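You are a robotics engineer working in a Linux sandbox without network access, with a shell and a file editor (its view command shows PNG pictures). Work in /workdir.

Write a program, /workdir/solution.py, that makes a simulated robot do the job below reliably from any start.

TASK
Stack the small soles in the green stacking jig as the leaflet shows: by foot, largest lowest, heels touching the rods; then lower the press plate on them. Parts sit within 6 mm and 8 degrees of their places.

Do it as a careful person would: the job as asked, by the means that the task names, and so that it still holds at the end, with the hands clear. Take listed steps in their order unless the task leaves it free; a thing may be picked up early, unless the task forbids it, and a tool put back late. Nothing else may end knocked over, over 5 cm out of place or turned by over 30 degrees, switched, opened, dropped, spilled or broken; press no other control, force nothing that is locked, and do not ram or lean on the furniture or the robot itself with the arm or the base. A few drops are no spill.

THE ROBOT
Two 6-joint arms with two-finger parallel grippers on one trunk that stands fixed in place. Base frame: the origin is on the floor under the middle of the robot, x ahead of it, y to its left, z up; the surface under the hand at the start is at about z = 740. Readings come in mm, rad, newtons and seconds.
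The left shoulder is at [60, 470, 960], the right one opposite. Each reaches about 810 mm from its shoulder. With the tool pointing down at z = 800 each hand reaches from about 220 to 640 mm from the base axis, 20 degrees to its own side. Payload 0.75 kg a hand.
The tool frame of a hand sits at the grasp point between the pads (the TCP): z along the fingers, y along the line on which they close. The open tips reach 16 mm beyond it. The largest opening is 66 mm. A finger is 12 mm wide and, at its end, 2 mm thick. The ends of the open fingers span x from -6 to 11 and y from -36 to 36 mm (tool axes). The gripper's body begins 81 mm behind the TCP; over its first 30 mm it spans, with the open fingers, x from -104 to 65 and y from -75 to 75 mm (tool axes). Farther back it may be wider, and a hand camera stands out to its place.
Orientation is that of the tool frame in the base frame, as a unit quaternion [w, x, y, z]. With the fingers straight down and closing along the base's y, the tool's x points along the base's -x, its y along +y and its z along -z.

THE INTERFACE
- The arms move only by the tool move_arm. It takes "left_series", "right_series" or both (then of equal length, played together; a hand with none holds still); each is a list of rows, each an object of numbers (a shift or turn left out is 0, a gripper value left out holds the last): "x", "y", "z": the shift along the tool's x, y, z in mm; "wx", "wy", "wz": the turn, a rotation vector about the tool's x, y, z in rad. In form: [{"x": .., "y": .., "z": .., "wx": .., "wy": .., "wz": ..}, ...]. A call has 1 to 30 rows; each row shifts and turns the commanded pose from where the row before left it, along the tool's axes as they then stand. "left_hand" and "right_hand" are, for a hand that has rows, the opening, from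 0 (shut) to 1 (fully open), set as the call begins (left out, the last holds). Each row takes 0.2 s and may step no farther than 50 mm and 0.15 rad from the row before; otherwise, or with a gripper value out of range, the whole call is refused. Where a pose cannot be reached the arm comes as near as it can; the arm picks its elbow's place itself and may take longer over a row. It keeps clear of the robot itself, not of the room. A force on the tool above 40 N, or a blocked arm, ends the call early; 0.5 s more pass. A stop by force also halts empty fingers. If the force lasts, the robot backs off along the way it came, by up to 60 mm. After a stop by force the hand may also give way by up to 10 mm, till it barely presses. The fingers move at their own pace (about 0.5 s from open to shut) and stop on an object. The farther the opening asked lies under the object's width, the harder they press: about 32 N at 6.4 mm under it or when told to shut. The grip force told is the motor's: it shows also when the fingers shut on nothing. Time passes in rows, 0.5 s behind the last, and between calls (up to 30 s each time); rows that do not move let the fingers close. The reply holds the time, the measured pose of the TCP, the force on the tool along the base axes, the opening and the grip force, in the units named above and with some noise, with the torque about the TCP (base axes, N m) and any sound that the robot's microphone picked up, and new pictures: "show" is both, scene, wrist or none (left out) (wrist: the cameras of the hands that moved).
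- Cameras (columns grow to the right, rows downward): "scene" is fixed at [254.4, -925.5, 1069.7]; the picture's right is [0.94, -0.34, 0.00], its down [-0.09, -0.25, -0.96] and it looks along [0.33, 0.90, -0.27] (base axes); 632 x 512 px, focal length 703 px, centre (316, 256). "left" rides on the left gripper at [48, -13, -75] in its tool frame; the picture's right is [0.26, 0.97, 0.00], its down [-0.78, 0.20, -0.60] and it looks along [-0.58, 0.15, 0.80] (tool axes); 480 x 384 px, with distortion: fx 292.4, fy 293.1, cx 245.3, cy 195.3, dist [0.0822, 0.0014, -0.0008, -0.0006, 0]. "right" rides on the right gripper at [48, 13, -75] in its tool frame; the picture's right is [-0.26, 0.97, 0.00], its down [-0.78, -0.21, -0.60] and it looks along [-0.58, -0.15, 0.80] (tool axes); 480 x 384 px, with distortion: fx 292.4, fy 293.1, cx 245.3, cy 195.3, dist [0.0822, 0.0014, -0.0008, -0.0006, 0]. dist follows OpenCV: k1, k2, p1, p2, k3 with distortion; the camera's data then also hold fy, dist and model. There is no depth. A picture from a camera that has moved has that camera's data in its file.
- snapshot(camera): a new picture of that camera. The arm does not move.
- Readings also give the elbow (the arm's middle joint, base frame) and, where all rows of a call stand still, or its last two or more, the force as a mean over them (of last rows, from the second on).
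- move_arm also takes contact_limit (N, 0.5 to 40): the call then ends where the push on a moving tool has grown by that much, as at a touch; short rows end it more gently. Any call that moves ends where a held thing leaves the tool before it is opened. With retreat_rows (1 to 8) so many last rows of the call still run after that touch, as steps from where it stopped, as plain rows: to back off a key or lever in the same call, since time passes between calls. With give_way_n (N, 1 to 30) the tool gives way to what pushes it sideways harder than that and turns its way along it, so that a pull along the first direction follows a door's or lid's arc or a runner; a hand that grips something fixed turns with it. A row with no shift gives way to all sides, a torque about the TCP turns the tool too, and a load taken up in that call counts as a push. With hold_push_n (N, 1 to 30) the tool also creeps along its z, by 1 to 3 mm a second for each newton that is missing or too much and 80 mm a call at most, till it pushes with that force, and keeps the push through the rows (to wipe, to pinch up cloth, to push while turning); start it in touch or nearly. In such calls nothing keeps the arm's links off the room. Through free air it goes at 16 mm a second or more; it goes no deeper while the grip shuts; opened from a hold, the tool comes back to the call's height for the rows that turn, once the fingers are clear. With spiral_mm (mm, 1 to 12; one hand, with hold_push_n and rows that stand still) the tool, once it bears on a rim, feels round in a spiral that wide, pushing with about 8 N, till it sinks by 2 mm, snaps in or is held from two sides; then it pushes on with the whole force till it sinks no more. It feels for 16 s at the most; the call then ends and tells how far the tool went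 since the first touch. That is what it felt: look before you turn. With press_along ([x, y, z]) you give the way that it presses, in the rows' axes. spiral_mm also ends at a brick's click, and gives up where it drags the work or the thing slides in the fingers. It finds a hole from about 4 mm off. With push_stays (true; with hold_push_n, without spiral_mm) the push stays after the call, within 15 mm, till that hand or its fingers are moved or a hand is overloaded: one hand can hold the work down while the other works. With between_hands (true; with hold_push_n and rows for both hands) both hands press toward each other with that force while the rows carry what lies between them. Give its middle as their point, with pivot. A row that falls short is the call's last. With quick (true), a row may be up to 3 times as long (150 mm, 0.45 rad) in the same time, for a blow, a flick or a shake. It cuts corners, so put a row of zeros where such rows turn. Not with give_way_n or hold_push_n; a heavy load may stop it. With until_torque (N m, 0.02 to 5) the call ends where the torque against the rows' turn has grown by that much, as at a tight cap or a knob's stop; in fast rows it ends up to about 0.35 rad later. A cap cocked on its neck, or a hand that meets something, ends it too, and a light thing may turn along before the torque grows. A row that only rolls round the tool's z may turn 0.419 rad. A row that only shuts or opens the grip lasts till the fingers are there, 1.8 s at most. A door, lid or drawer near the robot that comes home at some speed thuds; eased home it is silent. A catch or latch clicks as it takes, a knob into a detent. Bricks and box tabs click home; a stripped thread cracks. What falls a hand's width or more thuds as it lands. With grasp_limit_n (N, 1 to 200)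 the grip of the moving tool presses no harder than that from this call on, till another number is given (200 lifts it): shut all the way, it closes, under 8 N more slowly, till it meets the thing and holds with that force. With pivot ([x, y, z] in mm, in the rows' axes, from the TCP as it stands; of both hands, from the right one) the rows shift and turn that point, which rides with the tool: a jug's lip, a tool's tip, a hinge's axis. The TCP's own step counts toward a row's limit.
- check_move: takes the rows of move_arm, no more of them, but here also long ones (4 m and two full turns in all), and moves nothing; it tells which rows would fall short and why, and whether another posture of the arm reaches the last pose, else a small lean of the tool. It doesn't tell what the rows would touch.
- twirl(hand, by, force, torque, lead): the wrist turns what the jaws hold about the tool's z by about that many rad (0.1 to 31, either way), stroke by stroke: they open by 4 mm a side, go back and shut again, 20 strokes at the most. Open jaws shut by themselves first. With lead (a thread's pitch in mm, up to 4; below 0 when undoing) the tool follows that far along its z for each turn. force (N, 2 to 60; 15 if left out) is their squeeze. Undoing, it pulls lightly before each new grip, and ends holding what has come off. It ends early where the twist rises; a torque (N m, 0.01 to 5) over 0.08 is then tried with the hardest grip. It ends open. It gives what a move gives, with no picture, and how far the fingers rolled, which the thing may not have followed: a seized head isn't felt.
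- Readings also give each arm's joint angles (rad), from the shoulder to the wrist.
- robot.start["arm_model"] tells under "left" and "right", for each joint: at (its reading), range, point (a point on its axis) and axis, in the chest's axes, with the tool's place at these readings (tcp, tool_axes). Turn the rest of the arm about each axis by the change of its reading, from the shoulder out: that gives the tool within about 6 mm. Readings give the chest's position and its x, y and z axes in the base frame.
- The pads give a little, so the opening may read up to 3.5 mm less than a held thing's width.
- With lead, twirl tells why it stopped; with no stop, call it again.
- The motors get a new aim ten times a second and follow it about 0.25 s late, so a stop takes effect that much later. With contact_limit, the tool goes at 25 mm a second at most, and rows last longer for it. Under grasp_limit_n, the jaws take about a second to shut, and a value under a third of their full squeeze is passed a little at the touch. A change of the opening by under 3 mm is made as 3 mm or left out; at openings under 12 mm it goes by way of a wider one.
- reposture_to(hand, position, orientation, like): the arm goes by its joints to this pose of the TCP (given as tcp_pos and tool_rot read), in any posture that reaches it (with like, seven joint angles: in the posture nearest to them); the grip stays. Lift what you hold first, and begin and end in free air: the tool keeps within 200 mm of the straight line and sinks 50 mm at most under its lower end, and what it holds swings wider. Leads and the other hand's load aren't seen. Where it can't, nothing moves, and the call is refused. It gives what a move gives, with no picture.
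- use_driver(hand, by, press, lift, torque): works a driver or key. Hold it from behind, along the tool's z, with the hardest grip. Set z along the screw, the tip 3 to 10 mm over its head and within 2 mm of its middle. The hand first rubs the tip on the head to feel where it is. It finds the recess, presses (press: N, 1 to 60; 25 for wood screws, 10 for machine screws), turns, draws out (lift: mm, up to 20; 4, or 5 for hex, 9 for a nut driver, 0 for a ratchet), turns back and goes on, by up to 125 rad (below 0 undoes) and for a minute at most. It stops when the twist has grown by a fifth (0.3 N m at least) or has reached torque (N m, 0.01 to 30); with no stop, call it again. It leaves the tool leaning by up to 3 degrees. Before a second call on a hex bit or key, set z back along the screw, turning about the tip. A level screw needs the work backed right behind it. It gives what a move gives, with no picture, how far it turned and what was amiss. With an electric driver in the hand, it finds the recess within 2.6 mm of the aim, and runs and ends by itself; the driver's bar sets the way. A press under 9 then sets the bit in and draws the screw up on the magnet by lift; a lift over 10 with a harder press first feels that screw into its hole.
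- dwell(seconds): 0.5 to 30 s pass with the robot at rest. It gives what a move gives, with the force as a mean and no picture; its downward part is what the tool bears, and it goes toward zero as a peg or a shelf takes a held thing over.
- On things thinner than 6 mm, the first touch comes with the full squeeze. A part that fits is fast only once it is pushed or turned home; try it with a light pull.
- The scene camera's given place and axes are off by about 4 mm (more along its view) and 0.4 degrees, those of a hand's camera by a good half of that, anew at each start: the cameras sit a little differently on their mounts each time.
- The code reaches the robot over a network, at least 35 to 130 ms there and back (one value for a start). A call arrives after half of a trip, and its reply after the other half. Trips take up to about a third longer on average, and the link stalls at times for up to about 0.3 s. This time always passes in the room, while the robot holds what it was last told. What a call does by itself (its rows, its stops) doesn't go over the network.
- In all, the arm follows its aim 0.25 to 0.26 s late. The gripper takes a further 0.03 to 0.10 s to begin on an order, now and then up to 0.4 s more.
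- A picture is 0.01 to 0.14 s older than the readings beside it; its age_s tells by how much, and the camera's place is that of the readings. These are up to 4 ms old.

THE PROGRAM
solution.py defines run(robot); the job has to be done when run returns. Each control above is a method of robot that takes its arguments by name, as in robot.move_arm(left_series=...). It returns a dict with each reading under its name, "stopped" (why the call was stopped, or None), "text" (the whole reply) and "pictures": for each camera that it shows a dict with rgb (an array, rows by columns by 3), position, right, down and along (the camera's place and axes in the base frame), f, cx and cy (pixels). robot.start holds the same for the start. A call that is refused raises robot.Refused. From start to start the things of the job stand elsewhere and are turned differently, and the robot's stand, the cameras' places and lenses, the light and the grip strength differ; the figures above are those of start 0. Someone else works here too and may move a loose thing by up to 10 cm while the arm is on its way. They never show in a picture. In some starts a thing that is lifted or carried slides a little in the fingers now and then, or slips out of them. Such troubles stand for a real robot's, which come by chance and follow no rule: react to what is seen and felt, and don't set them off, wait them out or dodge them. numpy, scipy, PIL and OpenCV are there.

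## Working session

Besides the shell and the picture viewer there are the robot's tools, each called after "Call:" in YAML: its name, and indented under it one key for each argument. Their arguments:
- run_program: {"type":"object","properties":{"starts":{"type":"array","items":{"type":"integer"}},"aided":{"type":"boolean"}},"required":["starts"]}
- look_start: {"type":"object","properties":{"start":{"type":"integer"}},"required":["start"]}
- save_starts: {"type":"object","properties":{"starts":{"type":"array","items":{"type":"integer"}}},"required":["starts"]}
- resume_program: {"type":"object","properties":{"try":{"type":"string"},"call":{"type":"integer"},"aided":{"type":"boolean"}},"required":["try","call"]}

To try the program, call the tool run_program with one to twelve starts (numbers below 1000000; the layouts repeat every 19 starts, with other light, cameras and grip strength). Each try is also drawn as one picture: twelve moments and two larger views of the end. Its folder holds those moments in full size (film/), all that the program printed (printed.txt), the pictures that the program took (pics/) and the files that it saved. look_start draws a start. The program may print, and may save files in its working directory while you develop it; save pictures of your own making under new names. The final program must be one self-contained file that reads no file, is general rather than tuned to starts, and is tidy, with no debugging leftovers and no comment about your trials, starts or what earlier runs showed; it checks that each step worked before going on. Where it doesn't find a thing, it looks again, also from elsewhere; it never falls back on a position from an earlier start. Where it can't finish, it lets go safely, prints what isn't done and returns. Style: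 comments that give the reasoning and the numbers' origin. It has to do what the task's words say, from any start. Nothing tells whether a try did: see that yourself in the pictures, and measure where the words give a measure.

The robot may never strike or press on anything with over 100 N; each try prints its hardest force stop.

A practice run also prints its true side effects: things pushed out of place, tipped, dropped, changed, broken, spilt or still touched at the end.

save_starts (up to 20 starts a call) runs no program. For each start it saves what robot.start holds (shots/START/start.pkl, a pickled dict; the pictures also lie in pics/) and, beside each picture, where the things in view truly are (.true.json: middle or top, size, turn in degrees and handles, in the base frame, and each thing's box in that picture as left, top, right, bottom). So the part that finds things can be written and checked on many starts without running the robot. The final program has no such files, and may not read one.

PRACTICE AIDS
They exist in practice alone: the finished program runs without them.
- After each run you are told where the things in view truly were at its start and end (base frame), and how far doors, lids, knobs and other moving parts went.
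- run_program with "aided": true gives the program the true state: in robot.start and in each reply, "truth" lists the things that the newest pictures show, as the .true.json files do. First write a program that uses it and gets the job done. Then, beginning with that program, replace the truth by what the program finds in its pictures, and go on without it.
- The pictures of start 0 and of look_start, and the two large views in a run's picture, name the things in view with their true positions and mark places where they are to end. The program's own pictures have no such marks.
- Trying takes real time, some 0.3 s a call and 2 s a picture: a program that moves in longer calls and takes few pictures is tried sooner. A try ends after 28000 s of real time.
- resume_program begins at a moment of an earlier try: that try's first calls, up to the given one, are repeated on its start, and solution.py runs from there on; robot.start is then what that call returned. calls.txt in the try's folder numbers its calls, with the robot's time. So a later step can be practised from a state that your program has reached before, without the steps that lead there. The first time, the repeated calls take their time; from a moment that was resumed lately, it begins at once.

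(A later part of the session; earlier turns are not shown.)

```bash
cd /workdir; ls -R runs/003_start0 | head -40; cut -c1-420 runs/003_start0/printed.txt | grep -v "^left_\|^chest" | head -90
```

```text
runs/003_start0:
calls.txt
film
film.png
pics
printed.txt
solution.py

runs/003_start0/film:
00_0s.png
01_5s.png
02_5s.png
03_10s.png
04_15s.png
05_21s.png
06_21s.png
07_26s.png
08_31s.png
09_37s.png
10_37s.png
11_40s.png

runs/003_start0/pics:
000_left.json
000_left.png
000_right.json
000_right.png
000_scene.json
000_scene.png
052_right.json
052_right.png
053_right.json
053_right.png
/workdir/runs/003_start0 ['.link', 'solution.py', 'printed.txt', 'pics'] ['Refused', 'start'] 2
0.0 [377.0, -177.6, 988.9] [-0.006, -0.002, 1.0, -0.004] [-0.7, 0.5, 0.0] [0.745, 0.271, 0.0, 1.45, 0.002, 1.436, 0.74] None
1.2 [377.0, -177.6, 988.9] [-0.006, -0.002, 1.0, -0.004] [0.7, -0.1, 0.0] [0.745, 0.271, 0.0, 1.45, 0.002, 1.436, 0.74] None
time_s: 1.2
right_tcp_pos: [377.0, -177.6, 988.9]
right_tool_rot: [-0.006, -0.002, 1.0, -0.004]
right_force: [0.7, -0.1, 0.0]
right_mean force: [-0.09, 0.46, 0.04]
right_ft_torque: [0.06, -0.03, 0.0]
right_opening: 66.0
right_grip_force: 0.0
right_joint angles: [0.745, 0.271, 0.0, 1.45, 0.002, 1.436, 0.74]
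right_elbow: [161.0, -377.0, 1232.9]
right joints allow a turn about the tool's z of: [2.269, -3.665]
['stopped', 'text', 'time_s', 'left_tcp_pos', 'left_tool_rot', 'left_force', 'left_mean force', 'left_ft_torque', 'left_opening', 'left_grip_force', 'left_joint angles', 'left_elbow', 'right_tcp_pos', 'right_tool_rot', 'right_force', 'right_mean force', 'right_ft_torque', 'right_opening', 'right_grip_force', 'right_joint angles', 'right_elbow', "right joints allow a turn about the tool's z of", 'chest position', 'che
2.0 [377.0, -177.6, 988.9] [-0.006, -0.002, 1.0, -0.004] [-0.3, -0.4, 0.2] [0.745, 0.271, 0.0, 1.45, 0.002, 1.436, 0.74] None
2.9 [377.0, -177.7, 989.0] [-0.006, -0.002, 1.0, -0.004] [0.1, -0.3, -0.4] [0.745, 0.271, 0.0, 1.45, 0.002, 1.436, 0.74] None
3.7 [377.0, -177.7, 989.0] [-0.006, -0.002, 1.0, -0.004] [-0.4, 0.6, -0.8] [0.745, 0.271, 0.0, 1.45, 0.002, 1.436, 0.74] None
4.6 [377.0, -177.7, 989.0] [-0.006, -0.002, 1.0, -0.004] [-2.2, -1.9, -1.4] [0.744, 0.271, 0.0, 1.45, 0.002, 1.438, 0.74] None
5.4 [377.5, -177.7, 989.4] [-0.005, -0.003, 1.0, -0.004] [-2.3, -2.0, -0.9] [0.744, 0.271, 0.0, 1.449, 0.002, 1.438, 0.738] None
6.2 [377.3, -177.6, 989.4] [-0.005, -0.002, 1.0, -0.004] [-2.6, -1.2, -2.0] [0.744, 0.271, 0.0, 1.449, 0.002, 1.438, 0.738] None
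7.1 [378.9, -177.4, 990.2] [-0.004, -0.003, 1.0, -0.004] [-2.9, -3.3, -1.2] [0.742, 0.274, 0.0, 1.442, 0.002, 1.438, 0.737] None
7.9 [379.1, -177.4, 990.3] [-0.004, -0.003, 1.0, -0.004] [-2.3, -2.9, -1.1] [0.742, 0.274, 0.0, 1.44, 0.002, 1.44, 0.737] None
8.8 [381.1, -176.9, 990.8] [-0.004, -0.003, 1.0, -0.004] [-3.6, -3.3, -1.4] [0.738, 0.279, 0.0, 1.431, 0.002, 1.443, 0.733] None
9.6 [381.2, -176.9, 990.9] [-0.004, -0.003, 1.0, -0.004] [-1.0, -0.8, 1.0] [0.738, 0.279, 0.0, 1.429, 0.002, 1.443, 0.733] None
10.4 [381.2, -176.9, 990.8] [-0.004, -0.003, 1.0, -0.004] [-0.2, -0.5, -0.2] [0.738, 0.279, 0.0, 1.429, 0.002, 1.443, 0.733] None
11.3 [380.9, -177.1, 990.3] [-0.005, -0.003, 1.0, -0.004] [1.0, 1.6, 0.8] [0.738, 0.279, 0.0, 1.431, 0.002, 1.443, 0.733] None
12.1 [380.5, -177.5, 989.3] [-0.006, -0.003, 1.0, -0.004] [1.3, 1.2, -0.1] [0.738, 0.279, 0.0, 1.435, 0.002, 1.443, 0.733] None
12.9 [380.4, -177.6, 989.2] [-0.006, -0.003, 1.0, -0.004] [2.3, 0.8, 0.3] [0.738, 0.279, 0.0, 1.435, 0.002, 1.443, 0.733] None
13.8 [379.1, -178.4, 987.3] [-0.009, -0.002, 1.0, -0.007] [2.1, 2.7, 0.5] [0.74, 0.279, 0.0, 1.442, 0.002, 1.443, 0.735] None
14.6 [378.9, -178.0, 987.3] [-0.009, -0.002, 1.0, -0.007] [2.1, 2.2, 1.7] [0.74, 0.279, 0.0, 1.442, 0.002, 1.442, 0.737] None
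15.5 [378.1, -177.7, 987.3] [-0.009, -0.001, 1.0, -0.007] [0.7, 0.9, 0.4] [0.744, 0.279, 0.0, 1.442, 0.002, 1.442, 0.74] None
16.3 [377.3, -176.6, 987.6] [-0.008, -0.002, 1.0, -0.007] [0.8, -0.4, -0.9] [0.745, 0.279, 0.0, 1.442, 0.002, 1.442, 0.742] None
17.2 [376.9, -176.1, 987.6] [-0.008, -0.001, 1.0, -0.007] [0.0, 0.7, 1.5] [0.747, 0.279, 0.0, 1.442, 0.002, 1.442, 0.744] None
18.0 [376.4, -175.5, 987.3] [-0.008, -0.001, 1.0, -0.006] [-1.3, -1.8, -0.8] [0.749, 0.279, 0.0, 1.442, 0.002, 1.442, 0.745] None
18.8 [376.9, -174.3, 989.0] [-0.006, -0.001, 1.0, -0.005] [-1.9, -2.6, -1.3] [0.75, 0.279, 0.0, 1.436, 0.002, 1.442, 0.747] None
19.7 [376.9, -174.2, 989.1] [-0.006, -0.001, 1.0, -0.005] [-1.6, -2.2, -1.3] [0.75, 0.279, 0.0, 1.436, 0.002, 1.442, 0.747] None
20.5 [376.9, -174.2, 989.1] [-0.006, -0.001, 1.0, -0.005] [0.6, -1.4, 0.7] [0.75, 0.279, 0.0, 1.436, 0.002, 1.442, 0.747] None
21.4 [376.9, -174.2, 989.1] [-0.006, -0.001, 1.0, -0.005] [0.5, 1.0, 0.1] [0.75, 0.279, 0.0, 1.436, 0.002, 1.442, 0.747] None
22.2 [376.9, -174.2, 989.1] [-0.006, -0.001, 1.0, -0.005] [1.6, 0.8, 0.5] [0.75, 0.279, 0.0, 1.436, 0.002, 1.442, 0.747] None
23.1 [376.0, -175.0, 987.0] [-0.008, -0.002, 1.0, -0.007] [2.5, 2.5, 1.8] [0.75, 0.279, 0.0, 1.443, 0.002, 1.442, 0.745] None
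23.9 [376.2, -175.5, 986.8] [-0.009, -0.002, 1.0, -0.007] [2.0, 2.6, 0.3] [0.749, 0.279, 0.0, 1.445, 0.002, 1.44, 0.744] None
24.7 [376.0, -176.2, 985.9] [-0.009, -0.002, 1.0, -0.007] [2.7, 3.2, 0.7] [0.749, 0.279, 0.0, 1.447, 0.002, 1.44, 0.744] None
25.6 [376.5, -175.8, 985.5] [-0.008, -0.002, 1.0, -0.006] [1.8, 2.5, 1.5] [0.749, 0.279, 0.0, 1.449, 0.002, 1.435, 0.744] None
26.4 [376.1, -176.2, 984.0] [-0.008, -0.002, 1.0, -0.006] [2.5, 1.9, 1.0] [0.749, 0.278, 0.0, 1.456, 0.002, 1.429, 0.744] None
27.2 [376.3, -176.1, 983.9] [-0.008, -0.002, 1.0, -0.006] [1.7, 0.9, 0.4] [0.749, 0.278, 0.0, 1.456, 0.002, 1.428, 0.744] None
28.1 [377.0, -175.7, 983.8] [-0.006, -0.002, 1.0, -0.005] [1.5, 1.3, 0.7] [0.747, 0.278, 0.0, 1.456, 0.002, 1.424, 0.744] None
28.9 [376.6, -176.2, 982.3] [-0.007, -0.002, 1.0, -0.005] [1.9, 1.9, 1.0] [0.747, 0.278, 0.0, 1.461, 0.002, 1.421, 0.744] None
29.8 [376.9, -176.6, 982.2] [-0.007, -0.002, 1.0, -0.005] [-0.1, 1.6, -0.3] [0.747, 0.278, 0.0, 1.461, 0.002, 1.421, 0.742] None
30.6 [376.8, -176.7, 982.2] [-0.007, -0.002, 1.0, -0.005] [-0.6, -0.5, -0.4] [0.747, 0.278, 0.0, 1.461, 0.002, 1.421, 0.742] None
31.4 [376.0, -177.4, 982.4] [-0.009, -0.002, 1.0, -0.007] [-0.8, 0.0, -1.9] [0.747, 0.278, 0.0, 1.461, 0.002, 1.426, 0.742] None
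32.3 [376.0, -177.3, 982.9] [-0.009, -0.002, 1.0, -0.007] [-1.1, -1.2, -1.5] [0.747, 0.278, 0.0, 1.459, 0.002, 1.428, 0.742] None
33.1 [376.1, -177.1, 983.9] [-0.009, -0.002, 1.0, -0.007] [-1.5, -2.5, -1.5] [0.747, 0.278, 0.0, 1.456, 0.002, 1.431, 0.742] None
34.1 [376.0, -177.2, 984.1] [-0.009, -0.002, 1.0, -0.007] [-0.1, -1.3, -1.0] [0.747, 0.278, 0.0, 1.456, 0.002, 1.433, 0.742] None
35.6 [476.5, -178.1, 990.1] [-0.005, -0.001, 1.0, -0.004] [-5.2, -3.5, -1.4] [0.611, 0.565, 0.0, 0.976, 0.002, 1.613, 0.609] None
37.2 [477.3, -177.7, 990.5] [-0.005, -0.001, 1.0, -0.003] [-4.6, -3.5, -1.4] [0.611, 0.569, 0.0, 0.969, 0.002, 1.616, 0.607] None
38.1 [477.4, -177.7, 990.6] [-0.005, -0.001, 1.0, -0.003] [-4.9, -2.0, -1.4] [0.611, 0.569, 0.0, 0.969, 0.002, 1.616, 0.607] None
{'stopped': None, 'text': 'right hand would fall short: row 3, 4, 5, 6, 7, 8, 9, 10 (row 3: the arm is stretched; short by 18.0 mm and 0.0 rad; no clear posture reaches the last pose from here)', 'right hand would fall short': 'row 3, 4, 5, 6, 7, 8, 9, 10 (row 3: the arm is stretched; short by 18.0 mm and 0.0 rad; no clear posture reaches the last pose from here)', 'truth': [{'name': 'red-dot right sole', 'centre': [
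taken ['stopped', 'text', 'taken', 'truth', 'pictures']
39.8 [378.3, -177.5, 984.2] [-0.011, -0.003, 1.0, -0.01] [4.3, 2.9, 0.6] [0.744, 0.288, 0.0, 1.44, 0.002, 1.445, 0.735] None
time_s: 39.8
right_tcp_pos: [378.3, -177.5, 984.2]
right_tool_rot: [-0.011, -0.003, 1.0, -0.01]
right_force: [4.3, 2.9, 0.6]
right_ft_torque: [-0.04, 0.07, 0.04]
right_opening: 66.0
right_grip_force: 0.0
right_joint angles: [0.744, 0.288, 0.0, 1.44, 0.002, 1.445, 0.735]
right_elbow: [165.0, -374.0, 1231.1]
right joints allow a turn about the tool's z of: [2.269, -3.665]
{'position': array([ 331.8, -163.9, 1060.5]), 'right': array([ 0.2487,  0.9683, -0.0228]), 'down': array([ 0.7913, -0.1896,  0.5813]), 'along': array([ 0.5585, -0.1626, -0.8133]), 'f': 292.4, 'cx': 245.3, 'cy': 195.3, 'fy': 293.1, 'dist': array([ 0.0822,  0.0014, -0.0008, -0.0006,  0.    ]), 'model': 'radial', 'age_s': 0.039}
cpu 0.08364949799999999
```

```bash
cd /workdir; mkdir -p dev
cat > dev/base.py <<'E'
import numpy as np, pickle
from scipy.spatial.transform import Rotation as Ro
SIDE={'left':1,'right':-1}
UP,FORE,HAND=305.9,300.0,199.7
def rot(v): return Ro.from_rotvec(v).as_matrix()
def rv(R): return Ro.from_matrix(R).as_rotvec()
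def Rx(a): return rot([a,0,0])
def Ry(a): return rot([0,a,0])
def Rz(a): return rot([0,0,a])
def T_(R=np.eye(3),p=(0,0,0)):
    T=np.eye(4); T[:3,:3]=R; T[:3,3]=p; return T
def inv(T): return T_(T[:3,:3].T,-T[:3,:3].T@T[:3,3])
DOWN=np.diag([-1.,1,-1])
def tool(p,yaw=0,pitch=0,roll=0): return T_(Rz(np.radians(yaw))@DOWN@Ry(np.radians(pitch))@Rx(np.radians(roll)),p)
FIX=np.array([[0,0,1.],[0,1,0],[-1,0,0]])
def shoulder(h): return np.array([60,470*SIDE[h],960.])
OFF=np.arctan2(59.55,300)
def fk(h,q):
    s=-SIDE[h]; q1,q2,_,q4,q5,q6,q7=q
    A=Rz(s*q1); B=A@Ry(q2+q4-np.pi/2); C=B@Rx(s*q5)@Ry(q6)@Rx(s*q7)
    p=shoulder(h)+A@Ry(q2+OFF)@[0,0,UP]+B@[FORE,0,0]+C@[HAND,0,0]
    return T_(C@FIX,p)
def ik(h,T):
    s=-SIDE[h]; w=T[:3,3]-HAND*T[:3,2]-shoulder(h); d=np.linalg.norm(w)
    az=np.arctan2(w[1],w[0]); el=np.arcsin(w[2]/d)
    bend=np.arccos(np.clip((d*d-UP*UP-FORE*FORE)/(2*UP*FORE),-1,1))
    a=np.arctan2(FORE*np.sin(bend),UP+FORE*np.cos(bend))
    q2=np.pi/2-el-a-OFF; q4=bend+OFF
    M=(Rz(az)@Ry(q2+q4-np.pi/2)).T@T[:3,:3]@FIX.T
    q6=np.arccos(np.clip(M[0,0],-1,1)); q5=np.arctan2(M[1,0],-M[2,0]); q7=np.arctan2(M[0,1],M[0,2])
    return np.array([s*az,q2,0,q4,s*q5,q6,s*q7]),d
def pose(r,h):
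    q=r[h+'_tool_rot']; return T_(Ro.from_quat([q[1],q[2],q[3],q[0]]).as_matrix(),r[h+'_tcp_pos'])
class Arm:
    def __init__(s,robot,h):
        s.robot=robot; s.h=h; s.r=robot.start; s.cmd=pose(s.r,h)
    def path(s,T):
        qa,_=ik(s.h,s.cmd); qb,_=ik(s.h,T)
        n=1
        while True:
            P=[]
            for t in np.linspace(0,1,n+1)[1:]:
                X=fk(s.h,qa+(qb-qa)*t); X[:3,3]=s.cmd[:3,3]*(1-t)+T[:3,3]*t; P.append(X)
            P[-1]=T
            D=[inv(a)@b for a,b in zip([s.cmd]+P,P)]
            if max(np.linalg.norm(d[:3,3]) for d in D)<30 and max(np.linalg.norm(rv(d[:3,:3])) for d in D)<.14: break
            n+=1
        return [dict(zip(['x','y','z','wx','wy','wz'],map(float,np.r_[d[:3,3],rv(d[:3,:3])]))) for d in D]
    def go(s,T,still=1,show=None,**kw):
        rows=s.path(T)+[{}]*still
        while rows:
            a=dict(kw); a[s.h+'_series']=rows[:30]; rows=rows[30:]
            if show and not rows: a['show']=show
            s.r=s.robot.move_arm(**a)
            if s.r['stopped']:
                print('STOP',s.r['stopped']); s.cmd=pose(s.r,s.h); return s.r
        s.cmd=T.copy(); return s.r
E
cat > dev/collect1.py <<'E'
def run(robot):
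    tr={t['name']:t for t in robot.start['truth']}
    jig=np.array(tr['stacking jig']['centre'])
    A={h:Arm(robot,h) for h in SIDE}
    log=[]
    rng=np.random.default_rng(1)
    park={h:tool([300,400*SIDE[h],1020]) for h in SIDE}
    for h in SIDE: A[h].go(park[h])
    r=robot.snapshot(camera='scene'); log.append(('scene',None,{k:v for k,v in r.items()}))
    for h in SIDE:
        a=A[h]; poses=[]
        while len(poses)<22:
            flip=len(poses)>=11
            yaw=rng.uniform(-60,60)+(180 if flip else 0)
            lean=rng.uniform(0,35); az=np.arctan2(jig[1]-470*SIDE[h],jig[0]-60)+rng.uniform(-1,1)
            R=rot(np.radians(lean)*np.array([np.sin(az),-np.cos(az),0]))@tool([0,0,0],yaw)[:3,:3]
            cam=np.array([48,-13*SIDE[h],-75]); al=R@np.array([-.58,.15*SIDE[h],.8])+0.18*R@np.array([.78,0,.6])
            z=rng.uniform(890,1020)
            c_z=z+(R@cam)[2]
            c=np.r_[jig[:2]+rng.uniform(-30,30,2),752]+al*(c_z-752)/al[2]
            T=T_(R,c-R@cam)
            q,d=ik(h,T)
            pts=(T@np.array([[x,y,zz,1] for x in(-104,65) for y in(-75,75) for zz in(-81,-150)]+[[0,0,16,1]]).T).T
            if d>595 or abs(q[6])>2.9 or q[5]>2.1 or q[5]<.3 or np.any(pts[:,0]>jig[0]+120+(pts[:,2]-740)*.5) or T[0,3]<230: continue
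            poses.append(T)
        for T in poses:
            if abs(ik(h,T)[0][6]-ik(h,a.cmd)[0][6])>1.2:
                a.go(T_(a.cmd[:3,:3],[330,150*SIDE[h],980]),still=0); a.go(T_(T[:3,:3],[330,150*SIDE[h],980]),still=0)
            r=a.go(T,still=3,show='wrist')
            log.append((h,T,dict(r)))
            E=inv(T)@pose(r,h)
            print(h,np.round(T[:3,3]),np.round(pose(r,h)[:3,3]-T[:3,3],1),np.round(np.degrees(rv(E[:3,:3])),1),np.round(ik(h,pose(r,h))[0]-r[h+'_joint angles'],3))
        a.go(T_(a.cmd[:3,:3],[330,150*SIDE[h],1000]),still=0); a.go(park[h])
    pickle.dump((tr,log),open('log.pkl','wb'))
E
cat dev/base.py dev/collect1.py > solution.py
python3 - <<'E'
import sys; sys.path.insert(0,'/workdir/dev')
from base import *
st=pickle.load(open('/workdir/shots/0/start.pkl','rb'))
for h in SIDE:
    q=st['arm_model'][h]['at']; print(np.round(fk(h,q),3), np.round(ik(h,fk(h,q))[0]-q,4), st['arm_model'][h]['tcp'],st['arm_model'][h]['tool_axes'])
E
```

```text
[[-1.000000e+00  5.000000e-03 -1.200000e-02  3.463070e+02]
 [ 5.000000e-03  1.000000e+00  1.400000e-02  6.446400e+01]
 [ 1.200000e-02  1.400000e-02 -1.000000e+00  1.016256e+03]
 [ 0.000000e+00  0.000000e+00  0.000000e+00  1.000000e+00]] [-0.  0.  0. -0. -0.  0.  0.] [346.3, 64.5, 56.2] [[-0.9999, 0.0042, 0.0115], [0.0044, 0.9999, 0.0137], [-0.0114, 0.0138, -0.9998]]
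[[-1.00000e+00 -4.00000e-03 -1.30000e-02  3.76714e+02]
 [-4.00000e-03  1.00000e+00 -9.00000e-03 -1.77682e+02]
 [ 1.30000e-02 -9.00000e-03 -1.00000e+00  9.88884e+02]
 [ 0.00000e+00  0.00000e+00  0.00000e+00  1.00000e+00]] [-0.  0.  0. -0. -0.  0. -0.] [376.8, -177.7, 28.8] [[-0.9999, -0.0035, 0.0118], [-0.0036, 1.0, -0.0092], [-0.0118, -0.0093, -0.9999]]
```

Call:
run_program:
  starts: [12,7]
  aided: true

```text
start 12: the program ran to its end; ended at 180 s after 77 calls; force stops 0; side effects: none; picture: runs/004_start12/film.png
truly, at the start (base frame, mm): red-dot right sole middle [468.0, 508.0, 758.0], turned -84.0 degrees; yellow-dot left sole middle [485.0, 418.0, 758.0], turned -91.0 degrees; green-dot right sole middle [473.0, 330.0, 758.0], turned -89.0 degrees; blue-dot left sole middle [363.0, 421.0, 758.0], turned -1.0 degrees; green-dot left sole middle [465.0, -99.0, 758.0], turned 90.0 degrees; yellow-dot right sole middle [468.0, -200.0, 758.0], turned -90.0 degrees; red-dot left sole middle [449.0, -289.0, 758.0], turned -98.0 degrees; blue-dot right sole middle [298.0, 367.0, 758.0], turned -178.0 degrees; press plate middle [299.0, -185.0, 773.0], turned -95.0 degrees; press plate board middle [398.0, -194.0, 748.0], turned -95.0 degrees; stacking jig middle [440.0, 120.0, 796.0], turned -90.0 degrees; sole board middle [416.0, 414.0, 744.0], turned -87.0 degrees; stacking leaflet middle [709.0, 124.0, 873.0], turned -90.0 degrees
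truly, at the end (base frame, mm): red-dot right sole middle [468.0, 508.0, 758.0], turned -84.0 degrees; yellow-dot left sole middle [485.0, 418.0, 758.0], turned -91.0 degrees; green-dot right sole middle [473.0, 330.0, 758.0], turned -89.0 degrees; blue-dot left sole middle [363.0, 421.0, 758.0], turned -1.0 degrees; green-dot left sole middle [465.0, -99.0, 758.0], turned 90.0 degrees; yellow-dot right sole middle [468.0, -200.0, 758.0], turned -90.0 degrees; red-dot left sole middle [449.0, -289.0, 758.0], turned -98.0 degrees; blue-dot right sole middle [298.0, 367.0, 758.0], turned -178.0 degrees; press plate middle [299.0, -185.0, 773.0], turned -95.0 degrees; sole board middle [416.0, 414.0, 744.0], turned -87.0 degrees; press plate board middle [398.0, -194.0, 748.0], turned -95.0 degrees; stacking jig middle [440.0, 120.0, 796.0], turned -90.0 degrees
 0.003]
left [ 423.  323. 1000.] [11.3 -2.9 -3.4] [ 0.5 -0.6  2.9] [ 0.001 -0.001  0.     0.    -0.001  0.     0.   ]
right [293.  83. 930.] [ 2.  -2.3  1.9] [ 0.5 -0.2  0. ] [-0.    -0.     0.     0.001  0.001 -0.    -0.   ]
right [398.  67. 937.] [ 0.6 -0.7  2.2] [ 0.2 -0.2  0.2] [ 0.    -0.     0.    -0.     0.001 -0.001  0.001]
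right [326. -22. 927.] [ 1.   1.1 -6.3] [0.3 0.8 0.1] [ 0.001 -0.001  0.     0.001 -0.002  0.     0.002]
right [339. 104. 991.] [ 0.3 -3.2  0.8] [-0.1  0.  -0.1] [-0.    -0.001  0.     0.001  0.    -0.001 -0.001]
right [ 297. -146. 1000.] [ 1.   1.3 -2.2] [ 0.  -0.1  0. ] [-0.001 -0.002  0.     0.002  0.001 -0.003 -0.001]
right [294.  34. 905.] [-1.6 -0.9  4.3] [-0.1  0.1 -0.2] [ 0.     0.002  0.    -0.002  0.001  0.001 -0.001]
right [259. 126. 893.] [-0.  -0.9  1.2] [ 0.3 -0.2 -0.5] [ 0.001 -0.003  0.     0.005 -0.002 -0.004  0.003]
right [379.  40. 897.] [  2.1  -2.9 -14.1] [0.2 1.2 0.5] [-0.001 -0.002  0.     0.002  0.002 -0.003 -0.001]
right [261.  69. 982.] [ -0.7  -1.7 -16.1] [ 1.6  0.9 -0.3] [ 0.001  0.001  0.     0.001 -0.002 -0.001  0.002]
right [333.  39. 963.] [ 2.3  0.  -9.9] [1.4 0.3 0. ] [ 0.     0.001  0.    -0.001 -0.002  0.     0.001]
right [ 249.   15. 1009.] [-0.2  1.4 -9.2] [0.7 0.5 0.1] [ 0.001 -0.001  0.     0.     0.     0.     0.002]
right [353. -40. 988.] [ 0.8 -2.   1.1] [0.  0.4 0.2] [ 0.     0.001  0.    -0.001  0.001  0.001 -0.001]
right [424. -25. 983.] [-1.  -3.3  0.3] [-0.2  0.1  0.2] [ 0.001  0.     0.     0.002  0.    -0.     0.001]
right [430. -34. 987.] [ 0.8 -1.6  1.9] [ 0.  -0.1 -0.2] [-0.001  0.     0.     0.     0.002  0.001  0.001]
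right [464. -17. 947.] [ 1.1 -3.2  2.3] [-0.2  0.2  0.4] [-0.001 -0.003  0.     0.004  0.001 -0.004 -0.001]
right [467. -12. 969.] [  2.2  -1.2 -12.2] [-1.1 -0.8  0.3] [-0.001 -0.     0.     0.001  0.001 -0.001 -0.002]
right [392. -69. 973.] [ 2.2  0.2 -9. ] [-1.   0.1  0.1] [-0.     0.     0.     0.002  0.001 -0.002  0.   ]
right [471. -24. 956.] [-0.9 -1.7  0.3] [-0.1  0.1  0.1] [ 0.    -0.002  0.     0.002 -0.    -0.003  0.002]
right [462. -71. 946.] [-0.7 -1.   0.1] [ 0.2  0.  -0.3] [-0.001 -0.001  0.     0.001  0.002 -0.002  0.   ]
right [468. -14. 948.] [-2.2 -2.6 -0.5] [-0.3 -0.3  0.4] [-0.001 -0.002  0.     0.003  0.001 -0.003 -0.001]
right [ 443.   -8. 1000.] [  0.3   1.6 -12.7] [-0.8 -0.6 -0.1] [-0.    -0.001  0.     0.     0.001 -0.001  0.002]
right [442.  -9. 961.] [-0.8 -1.   1.2] [-0.1  0.1 -0.3] [ 0.     0.     0.    -0.     0.002 -0.001  0.001]

start 7: the program ran to its end; ended at 179 s after 77 calls; force stops 0; side effects: none; picture: runs/004_start7/film.png
truly, at the start (base frame, mm): red-dot right sole middle [508.0, 401.0, 758.0], turned -87.0 degrees; yellow-dot left sole middle [520.0, 310.0, 758.0], turned -94.0 degrees; green-dot right sole middle [502.0, 223.0, 758.0], turned -92.0 degrees; blue-dot left sole middle [398.0, 320.0, 758.0], turned -4.0 degrees; green-dot left sole middle [506.0, -178.0, 758.0], turned 89.0 degrees; yellow-dot right sole middle [527.0, -296.0, 758.0], turned -81.0 degrees; red-dot left sole middle [522.0, -388.0, 758.0], turned -89.0 degrees; blue-dot right sole middle [330.0, 270.0, 758.0], turned 179.0 degrees; press plate middle [348.0, -329.0, 773.0], turned -76.0 degrees; stacking jig middle [490.0, 20.0, 796.0], turned -90.0 degrees; press plate board middle [457.0, -302.0, 748.0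], turned -86.0 degrees; sole board middle [450.0, 310.0, 744.0], turned -90.0 degrees
truly, at the end (base frame, mm): red-dot right sole middle [508.0, 401.0, 758.0], turned -87.0 degrees; yellow-dot left sole middle [520.0, 310.0, 758.0], turned -94.0 degrees; green-dot right sole middle [502.0, 223.0, 758.0], turned -92.0 degrees; blue-dot left sole middle [398.0, 320.0, 758.0], turned -4.0 degrees; green-dot left sole middle [506.0, -178.0, 758.0], turned 89.0 degrees; yellow-dot right sole middle [527.0, -296.0, 758.0], turned -81.0 degrees; red-dot left sole middle [522.0, -388.0, 758.0], turned -89.0 degrees; blue-dot right sole middle [330.0, 270.0, 758.0], turned 179.0 degrees; press plate middle [348.0, -329.0, 773.0], turned -76.0 degrees; sole board middle [450.0, 310.0, 744.0], turned -90.0 degrees; press plate board middle [457.0, -302.0, 748.0], turned -86.0 degrees
[-0.3 -1.3 -9.1] [ 0.7 -0.5  0.1] [-0.     0.001  0.     0.001  0.001 -0.003 -0.001]
right [368.  17. 991.] [-0.9 -1.7 -1.3] [ 0.2 -0.2 -0.2] [ 0.     0.002  0.    -0.    -0.003  0.     0.002]
right [ 321. -245. 1000.] [ 0.   0.9 -0.6] [ 0.1  0.1 -0.1] [ 0.001 -0.001  0.     0.     0.    -0.    -0.002]
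right [270.  35. 940.] [ 0.8 -2.  -0.7] [ 0.2 -0.4 -0.4] [ 0.001 -0.002  0.     0.001 -0.002 -0.001  0.001]
right [ 376.  -31. 1015.] [ 0.2 -0.5  1.4] [-0.  -0.1 -0.1] [-0.001 -0.002  0.     0.006  0.    -0.004  0.001]
right [344. -55. 905.] [ 0.5 -1.6 -9. ] [ 0.6  1.4 -0.4] [-0.    -0.     0.     0.002  0.001 -0.003  0.001]
right [305.  36. 893.] [-0.8 -1.6 -1.3] [ 0.2 -0.2 -0.2] [-0.    -0.002  0.     0.002 -0.002 -0.002  0.002]
right [382.  37. 955.] [ 0.  -0.9  0.5] [ 0.3 -0.5 -0.2] [-0.001  0.     0.    -0.003 -0.002  0.001  0.001]
right [421. -61. 897.] [-3.3 -0.4  1.7] [ 0.2  0.  -0.2] [-0.    -0.001  0.     0.001  0.001 -0.004  0.001]
right [ 335.   13. 1013.] [-2.4  0.   1.6] [ 0.3 -0.2  0. ] [-0.    -0.001  0.     0.001  0.    -0.002  0.001]
right [422.  35. 925.] [-0.6 -1.2  0.1] [ 0.8 -0.4 -0.2] [-0.001 -0.     0.    -0.    -0.001  0.     0.002]
right [354. -10. 998.] [  0.7   0.9 -15.8] [1.3 1.6 0.5] [ 0.001 -0.     0.    -0.     0.001 -0.001  0.   ]
right [ 447. -148. 1009.] [-3.3 -0.3  1.2] [-0.3  0.1 -0.1] [ 0.     0.001  0.    -0.001 -0.002  0.001  0.   ]
right [ 489. -138.  971.] [-2.4 -2.9  0.4] [-0.2  0.1  0. ] [-0.001 -0.002  0.     0.001  0.001 -0.    -0.001]
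right [ 489. -106.  972.] [-1.9 -1.9  1.3] [-0.1  0.1 -0.4] [ 0.    -0.001  0.     0.003  0.003 -0.004 -0.001]
right [494. -65. 946.] [ 0.1 -1.   0.5] [-0.4  0.1  0.4] [-0.    -0.002  0.     0.002 -0.    -0.003 -0.   ]
right [ 511.  -17. 1013.] [-0.4 -0.5 -7.2] [-0.6 -0.9  0.3] [-0.001 -0.001  0.     0.003  0.002 -0.002 -0.   ]
right [ 480. -131.  970.] [-1.1  2.4 -8.7] [-1.4 -0.2 -0.5] [ 0.     0.     0.     0.001 -0.001 -0.001 -0.001]
right [ 512. -101. 1018.] [-0.8 -0.7  0.3] [-0.1 -0.1  0.3] [-0.     0.001  0.     0.    -0.001 -0.     0.001]
right [501. -73. 911.] [-0.7 -2.2  1.9] [-0.7  0.4 -0.2] [ 0.001  0.001  0.    -0.002 -0.     0.002  0.002]
right [ 566. -144.  963.] [  1.1   0.5 -15.6] [-1.1 -1.1  0.4] [-0.    -0.001  0.     0.     0.    -0.     0.001]
right [480. -98. 962.] [ -0.8   0.7 -13.3] [-1.3 -0.1 -0.6] [-0.     0.001  0.    -0.001  0.     0.001  0.001]
right [ 398. -114.  988.] [-0.2 -1.1 -7.6] [-0.9  0.3 -0.4] [-0.    -0.     0.     0.003 -0.001 -0.001 -0.   ]
```

```bash
cd /workdir; cat > dev/sheet.py <<'E'
import numpy as np, cv2
def sheet(ims,path,cols=4,scale=1.0,labels=None):
    ims=[cv2.resize(i,None,fx=scale,fy=scale,interpolation=cv2.INTER_AREA if scale<1 else cv2.INTER_CUBIC) if scale!=1 else i.copy() for i in ims]
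    h=max(i.shape[0] for i in ims); w=max(i.shape[1] for i in ims)
    rows=(len(ims)+cols-1)//cols
    W=np.zeros((rows*h,cols*w,3),np.uint8)
    for k,i in enumerate(ims):
        if i.ndim==2: i=np.dstack([i]*3)
        i=np.ascontiguousarray(i)
        cv2.putText(i,str(labels[k] if labels else k),(4,16),0,.5,(255,255,0),1)
        W[k//cols*h:k//cols*h+i.shape[0],k%cols*w:k%cols*w+i.shape[1]]=i
    cv2.imwrite(path,W[...,::-1])
E
python3 - <<'E'
import sys; sys.path.insert(0,'/workdir/dev')
from sheet import *; import pickle
tr,log=pickle.load(open('/workdir/runs/004_start12/log.pkl','rb'))
ims=[r['pictures'][h]['rgb'] for h,T,r in log[1:]]
sheet(ims[:22],'/workdir/v/a.png',6,0.66)
E
```

```text
(no output)
```

View /workdir/v/a.png

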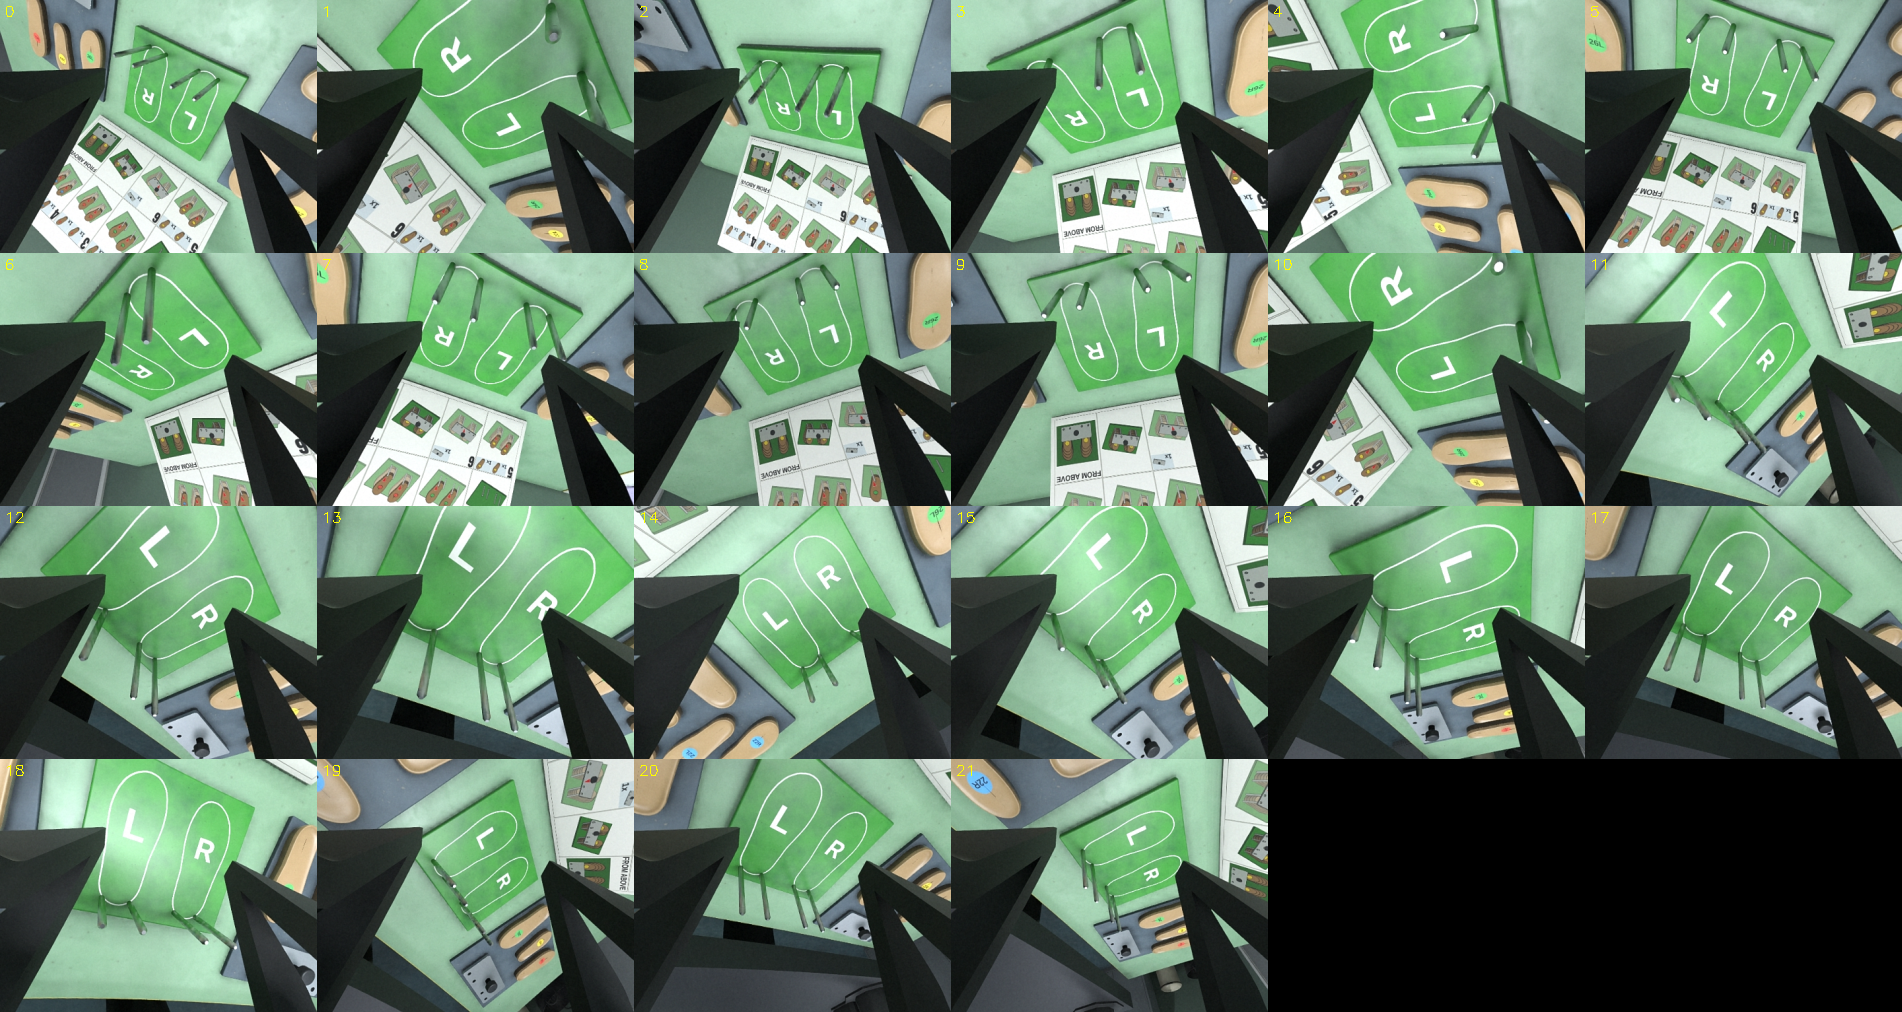

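```bash
cd /workdir; cat > dev/cam.py <<'E'
import numpy as np, cv2
from base import *
class View:
    def __init__(s,pic):
        s.rgb=pic['rgb']; s.f=np.array([pic['f'],pic.get('fy',pic['f'])]); s.c=np.array([pic['cx'],pic['cy']])
        s.dist=np.array(pic.get('dist',np.zeros(5)),float)
        U,_,V=np.linalg.svd(np.column_stack([pic['right'],pic['down'],pic['along']]))
        s.read=T_(U@V,pic['position']); s.T=s.read.copy()
        s.K=np.array([[s.f[0],0,s.c[0]],[0,s.f[1],s.c[1]],[0,0,1]])
    def pix(s,P):
        z=np.maximum(P[...,2],1e-3); x=P[...,0]/z; y=P[...,1]/z; k1,k2,p1,p2,_=s.dist
        r=x*x+y*y; g=1+k1*r+k2*r*r
        return np.stack([x*g+2*p1*x*y+p2*(r+2*x*x),y*g+p1*(r+2*y*y)+2*p2*x*y],-1)*s.f+s.c
    def project(s,P,T=None):
        T=s.T if T is None else T
        return s.pix((P-T[:3,3])@T[:3,:3])
    def rays(s,uv):
        n=cv2.undistortPoints(np.asarray(uv,float).reshape(-1,1,2),s.K,s.dist)[:,0]
        return np.c_[n,np.ones(len(n))]
    def onplane(s,uv,z,T=None):
        T=s.T if T is None else T
        d=s.rays(uv)@T[:3,:3].T
        return T[:3,3]+d*((z-T[2,3])/d[:,2])[:,None]
    def ortho(s,x0,x1,y0,y1,z,res=.5,T=None,img=None):
        # row = x descending, col = y descending (as seen by the robot)
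        X,Y=np.meshgrid(np.arange(x1,x0,-res),np.arange(y1,y0,-res),indexing='ij')
        uv=s.project(np.stack([X,Y,np.full_like(X,z)],-1),T).astype(np.float32)
        return cv2.remap(s.rgb if img is None else img,uv[...,0],uv[...,1],cv2.INTER_CUBIC)
E
python3 - <<'E'
import sys; sys.path.insert(0,'/workdir/dev')
from sheet import *; from cam import *
tr,log=pickle.load(open('/workdir/runs/004_start12/log.pkl','rb'))
j=tr['stacking jig']['centre']
ims=[];L=[]
for k in [0,5,7,9,17,18,20,21]:
    h,T,r=log[1+k]; v=View(r['pictures'][h])
    o=v.ortho(j[0]-140,j[0]+140,j[1]-150,j[1]+150,752,.66)
    cv2.rectangle(o,(int(35/.66),int(35/.66)),(int(265/.66),int(245/.66)),(255,0,0),1); ims.append(o); L.append(k)
sheet(ims,'/workdir/v/a.png',4,1,L)
E
```

```text
(no output)
```

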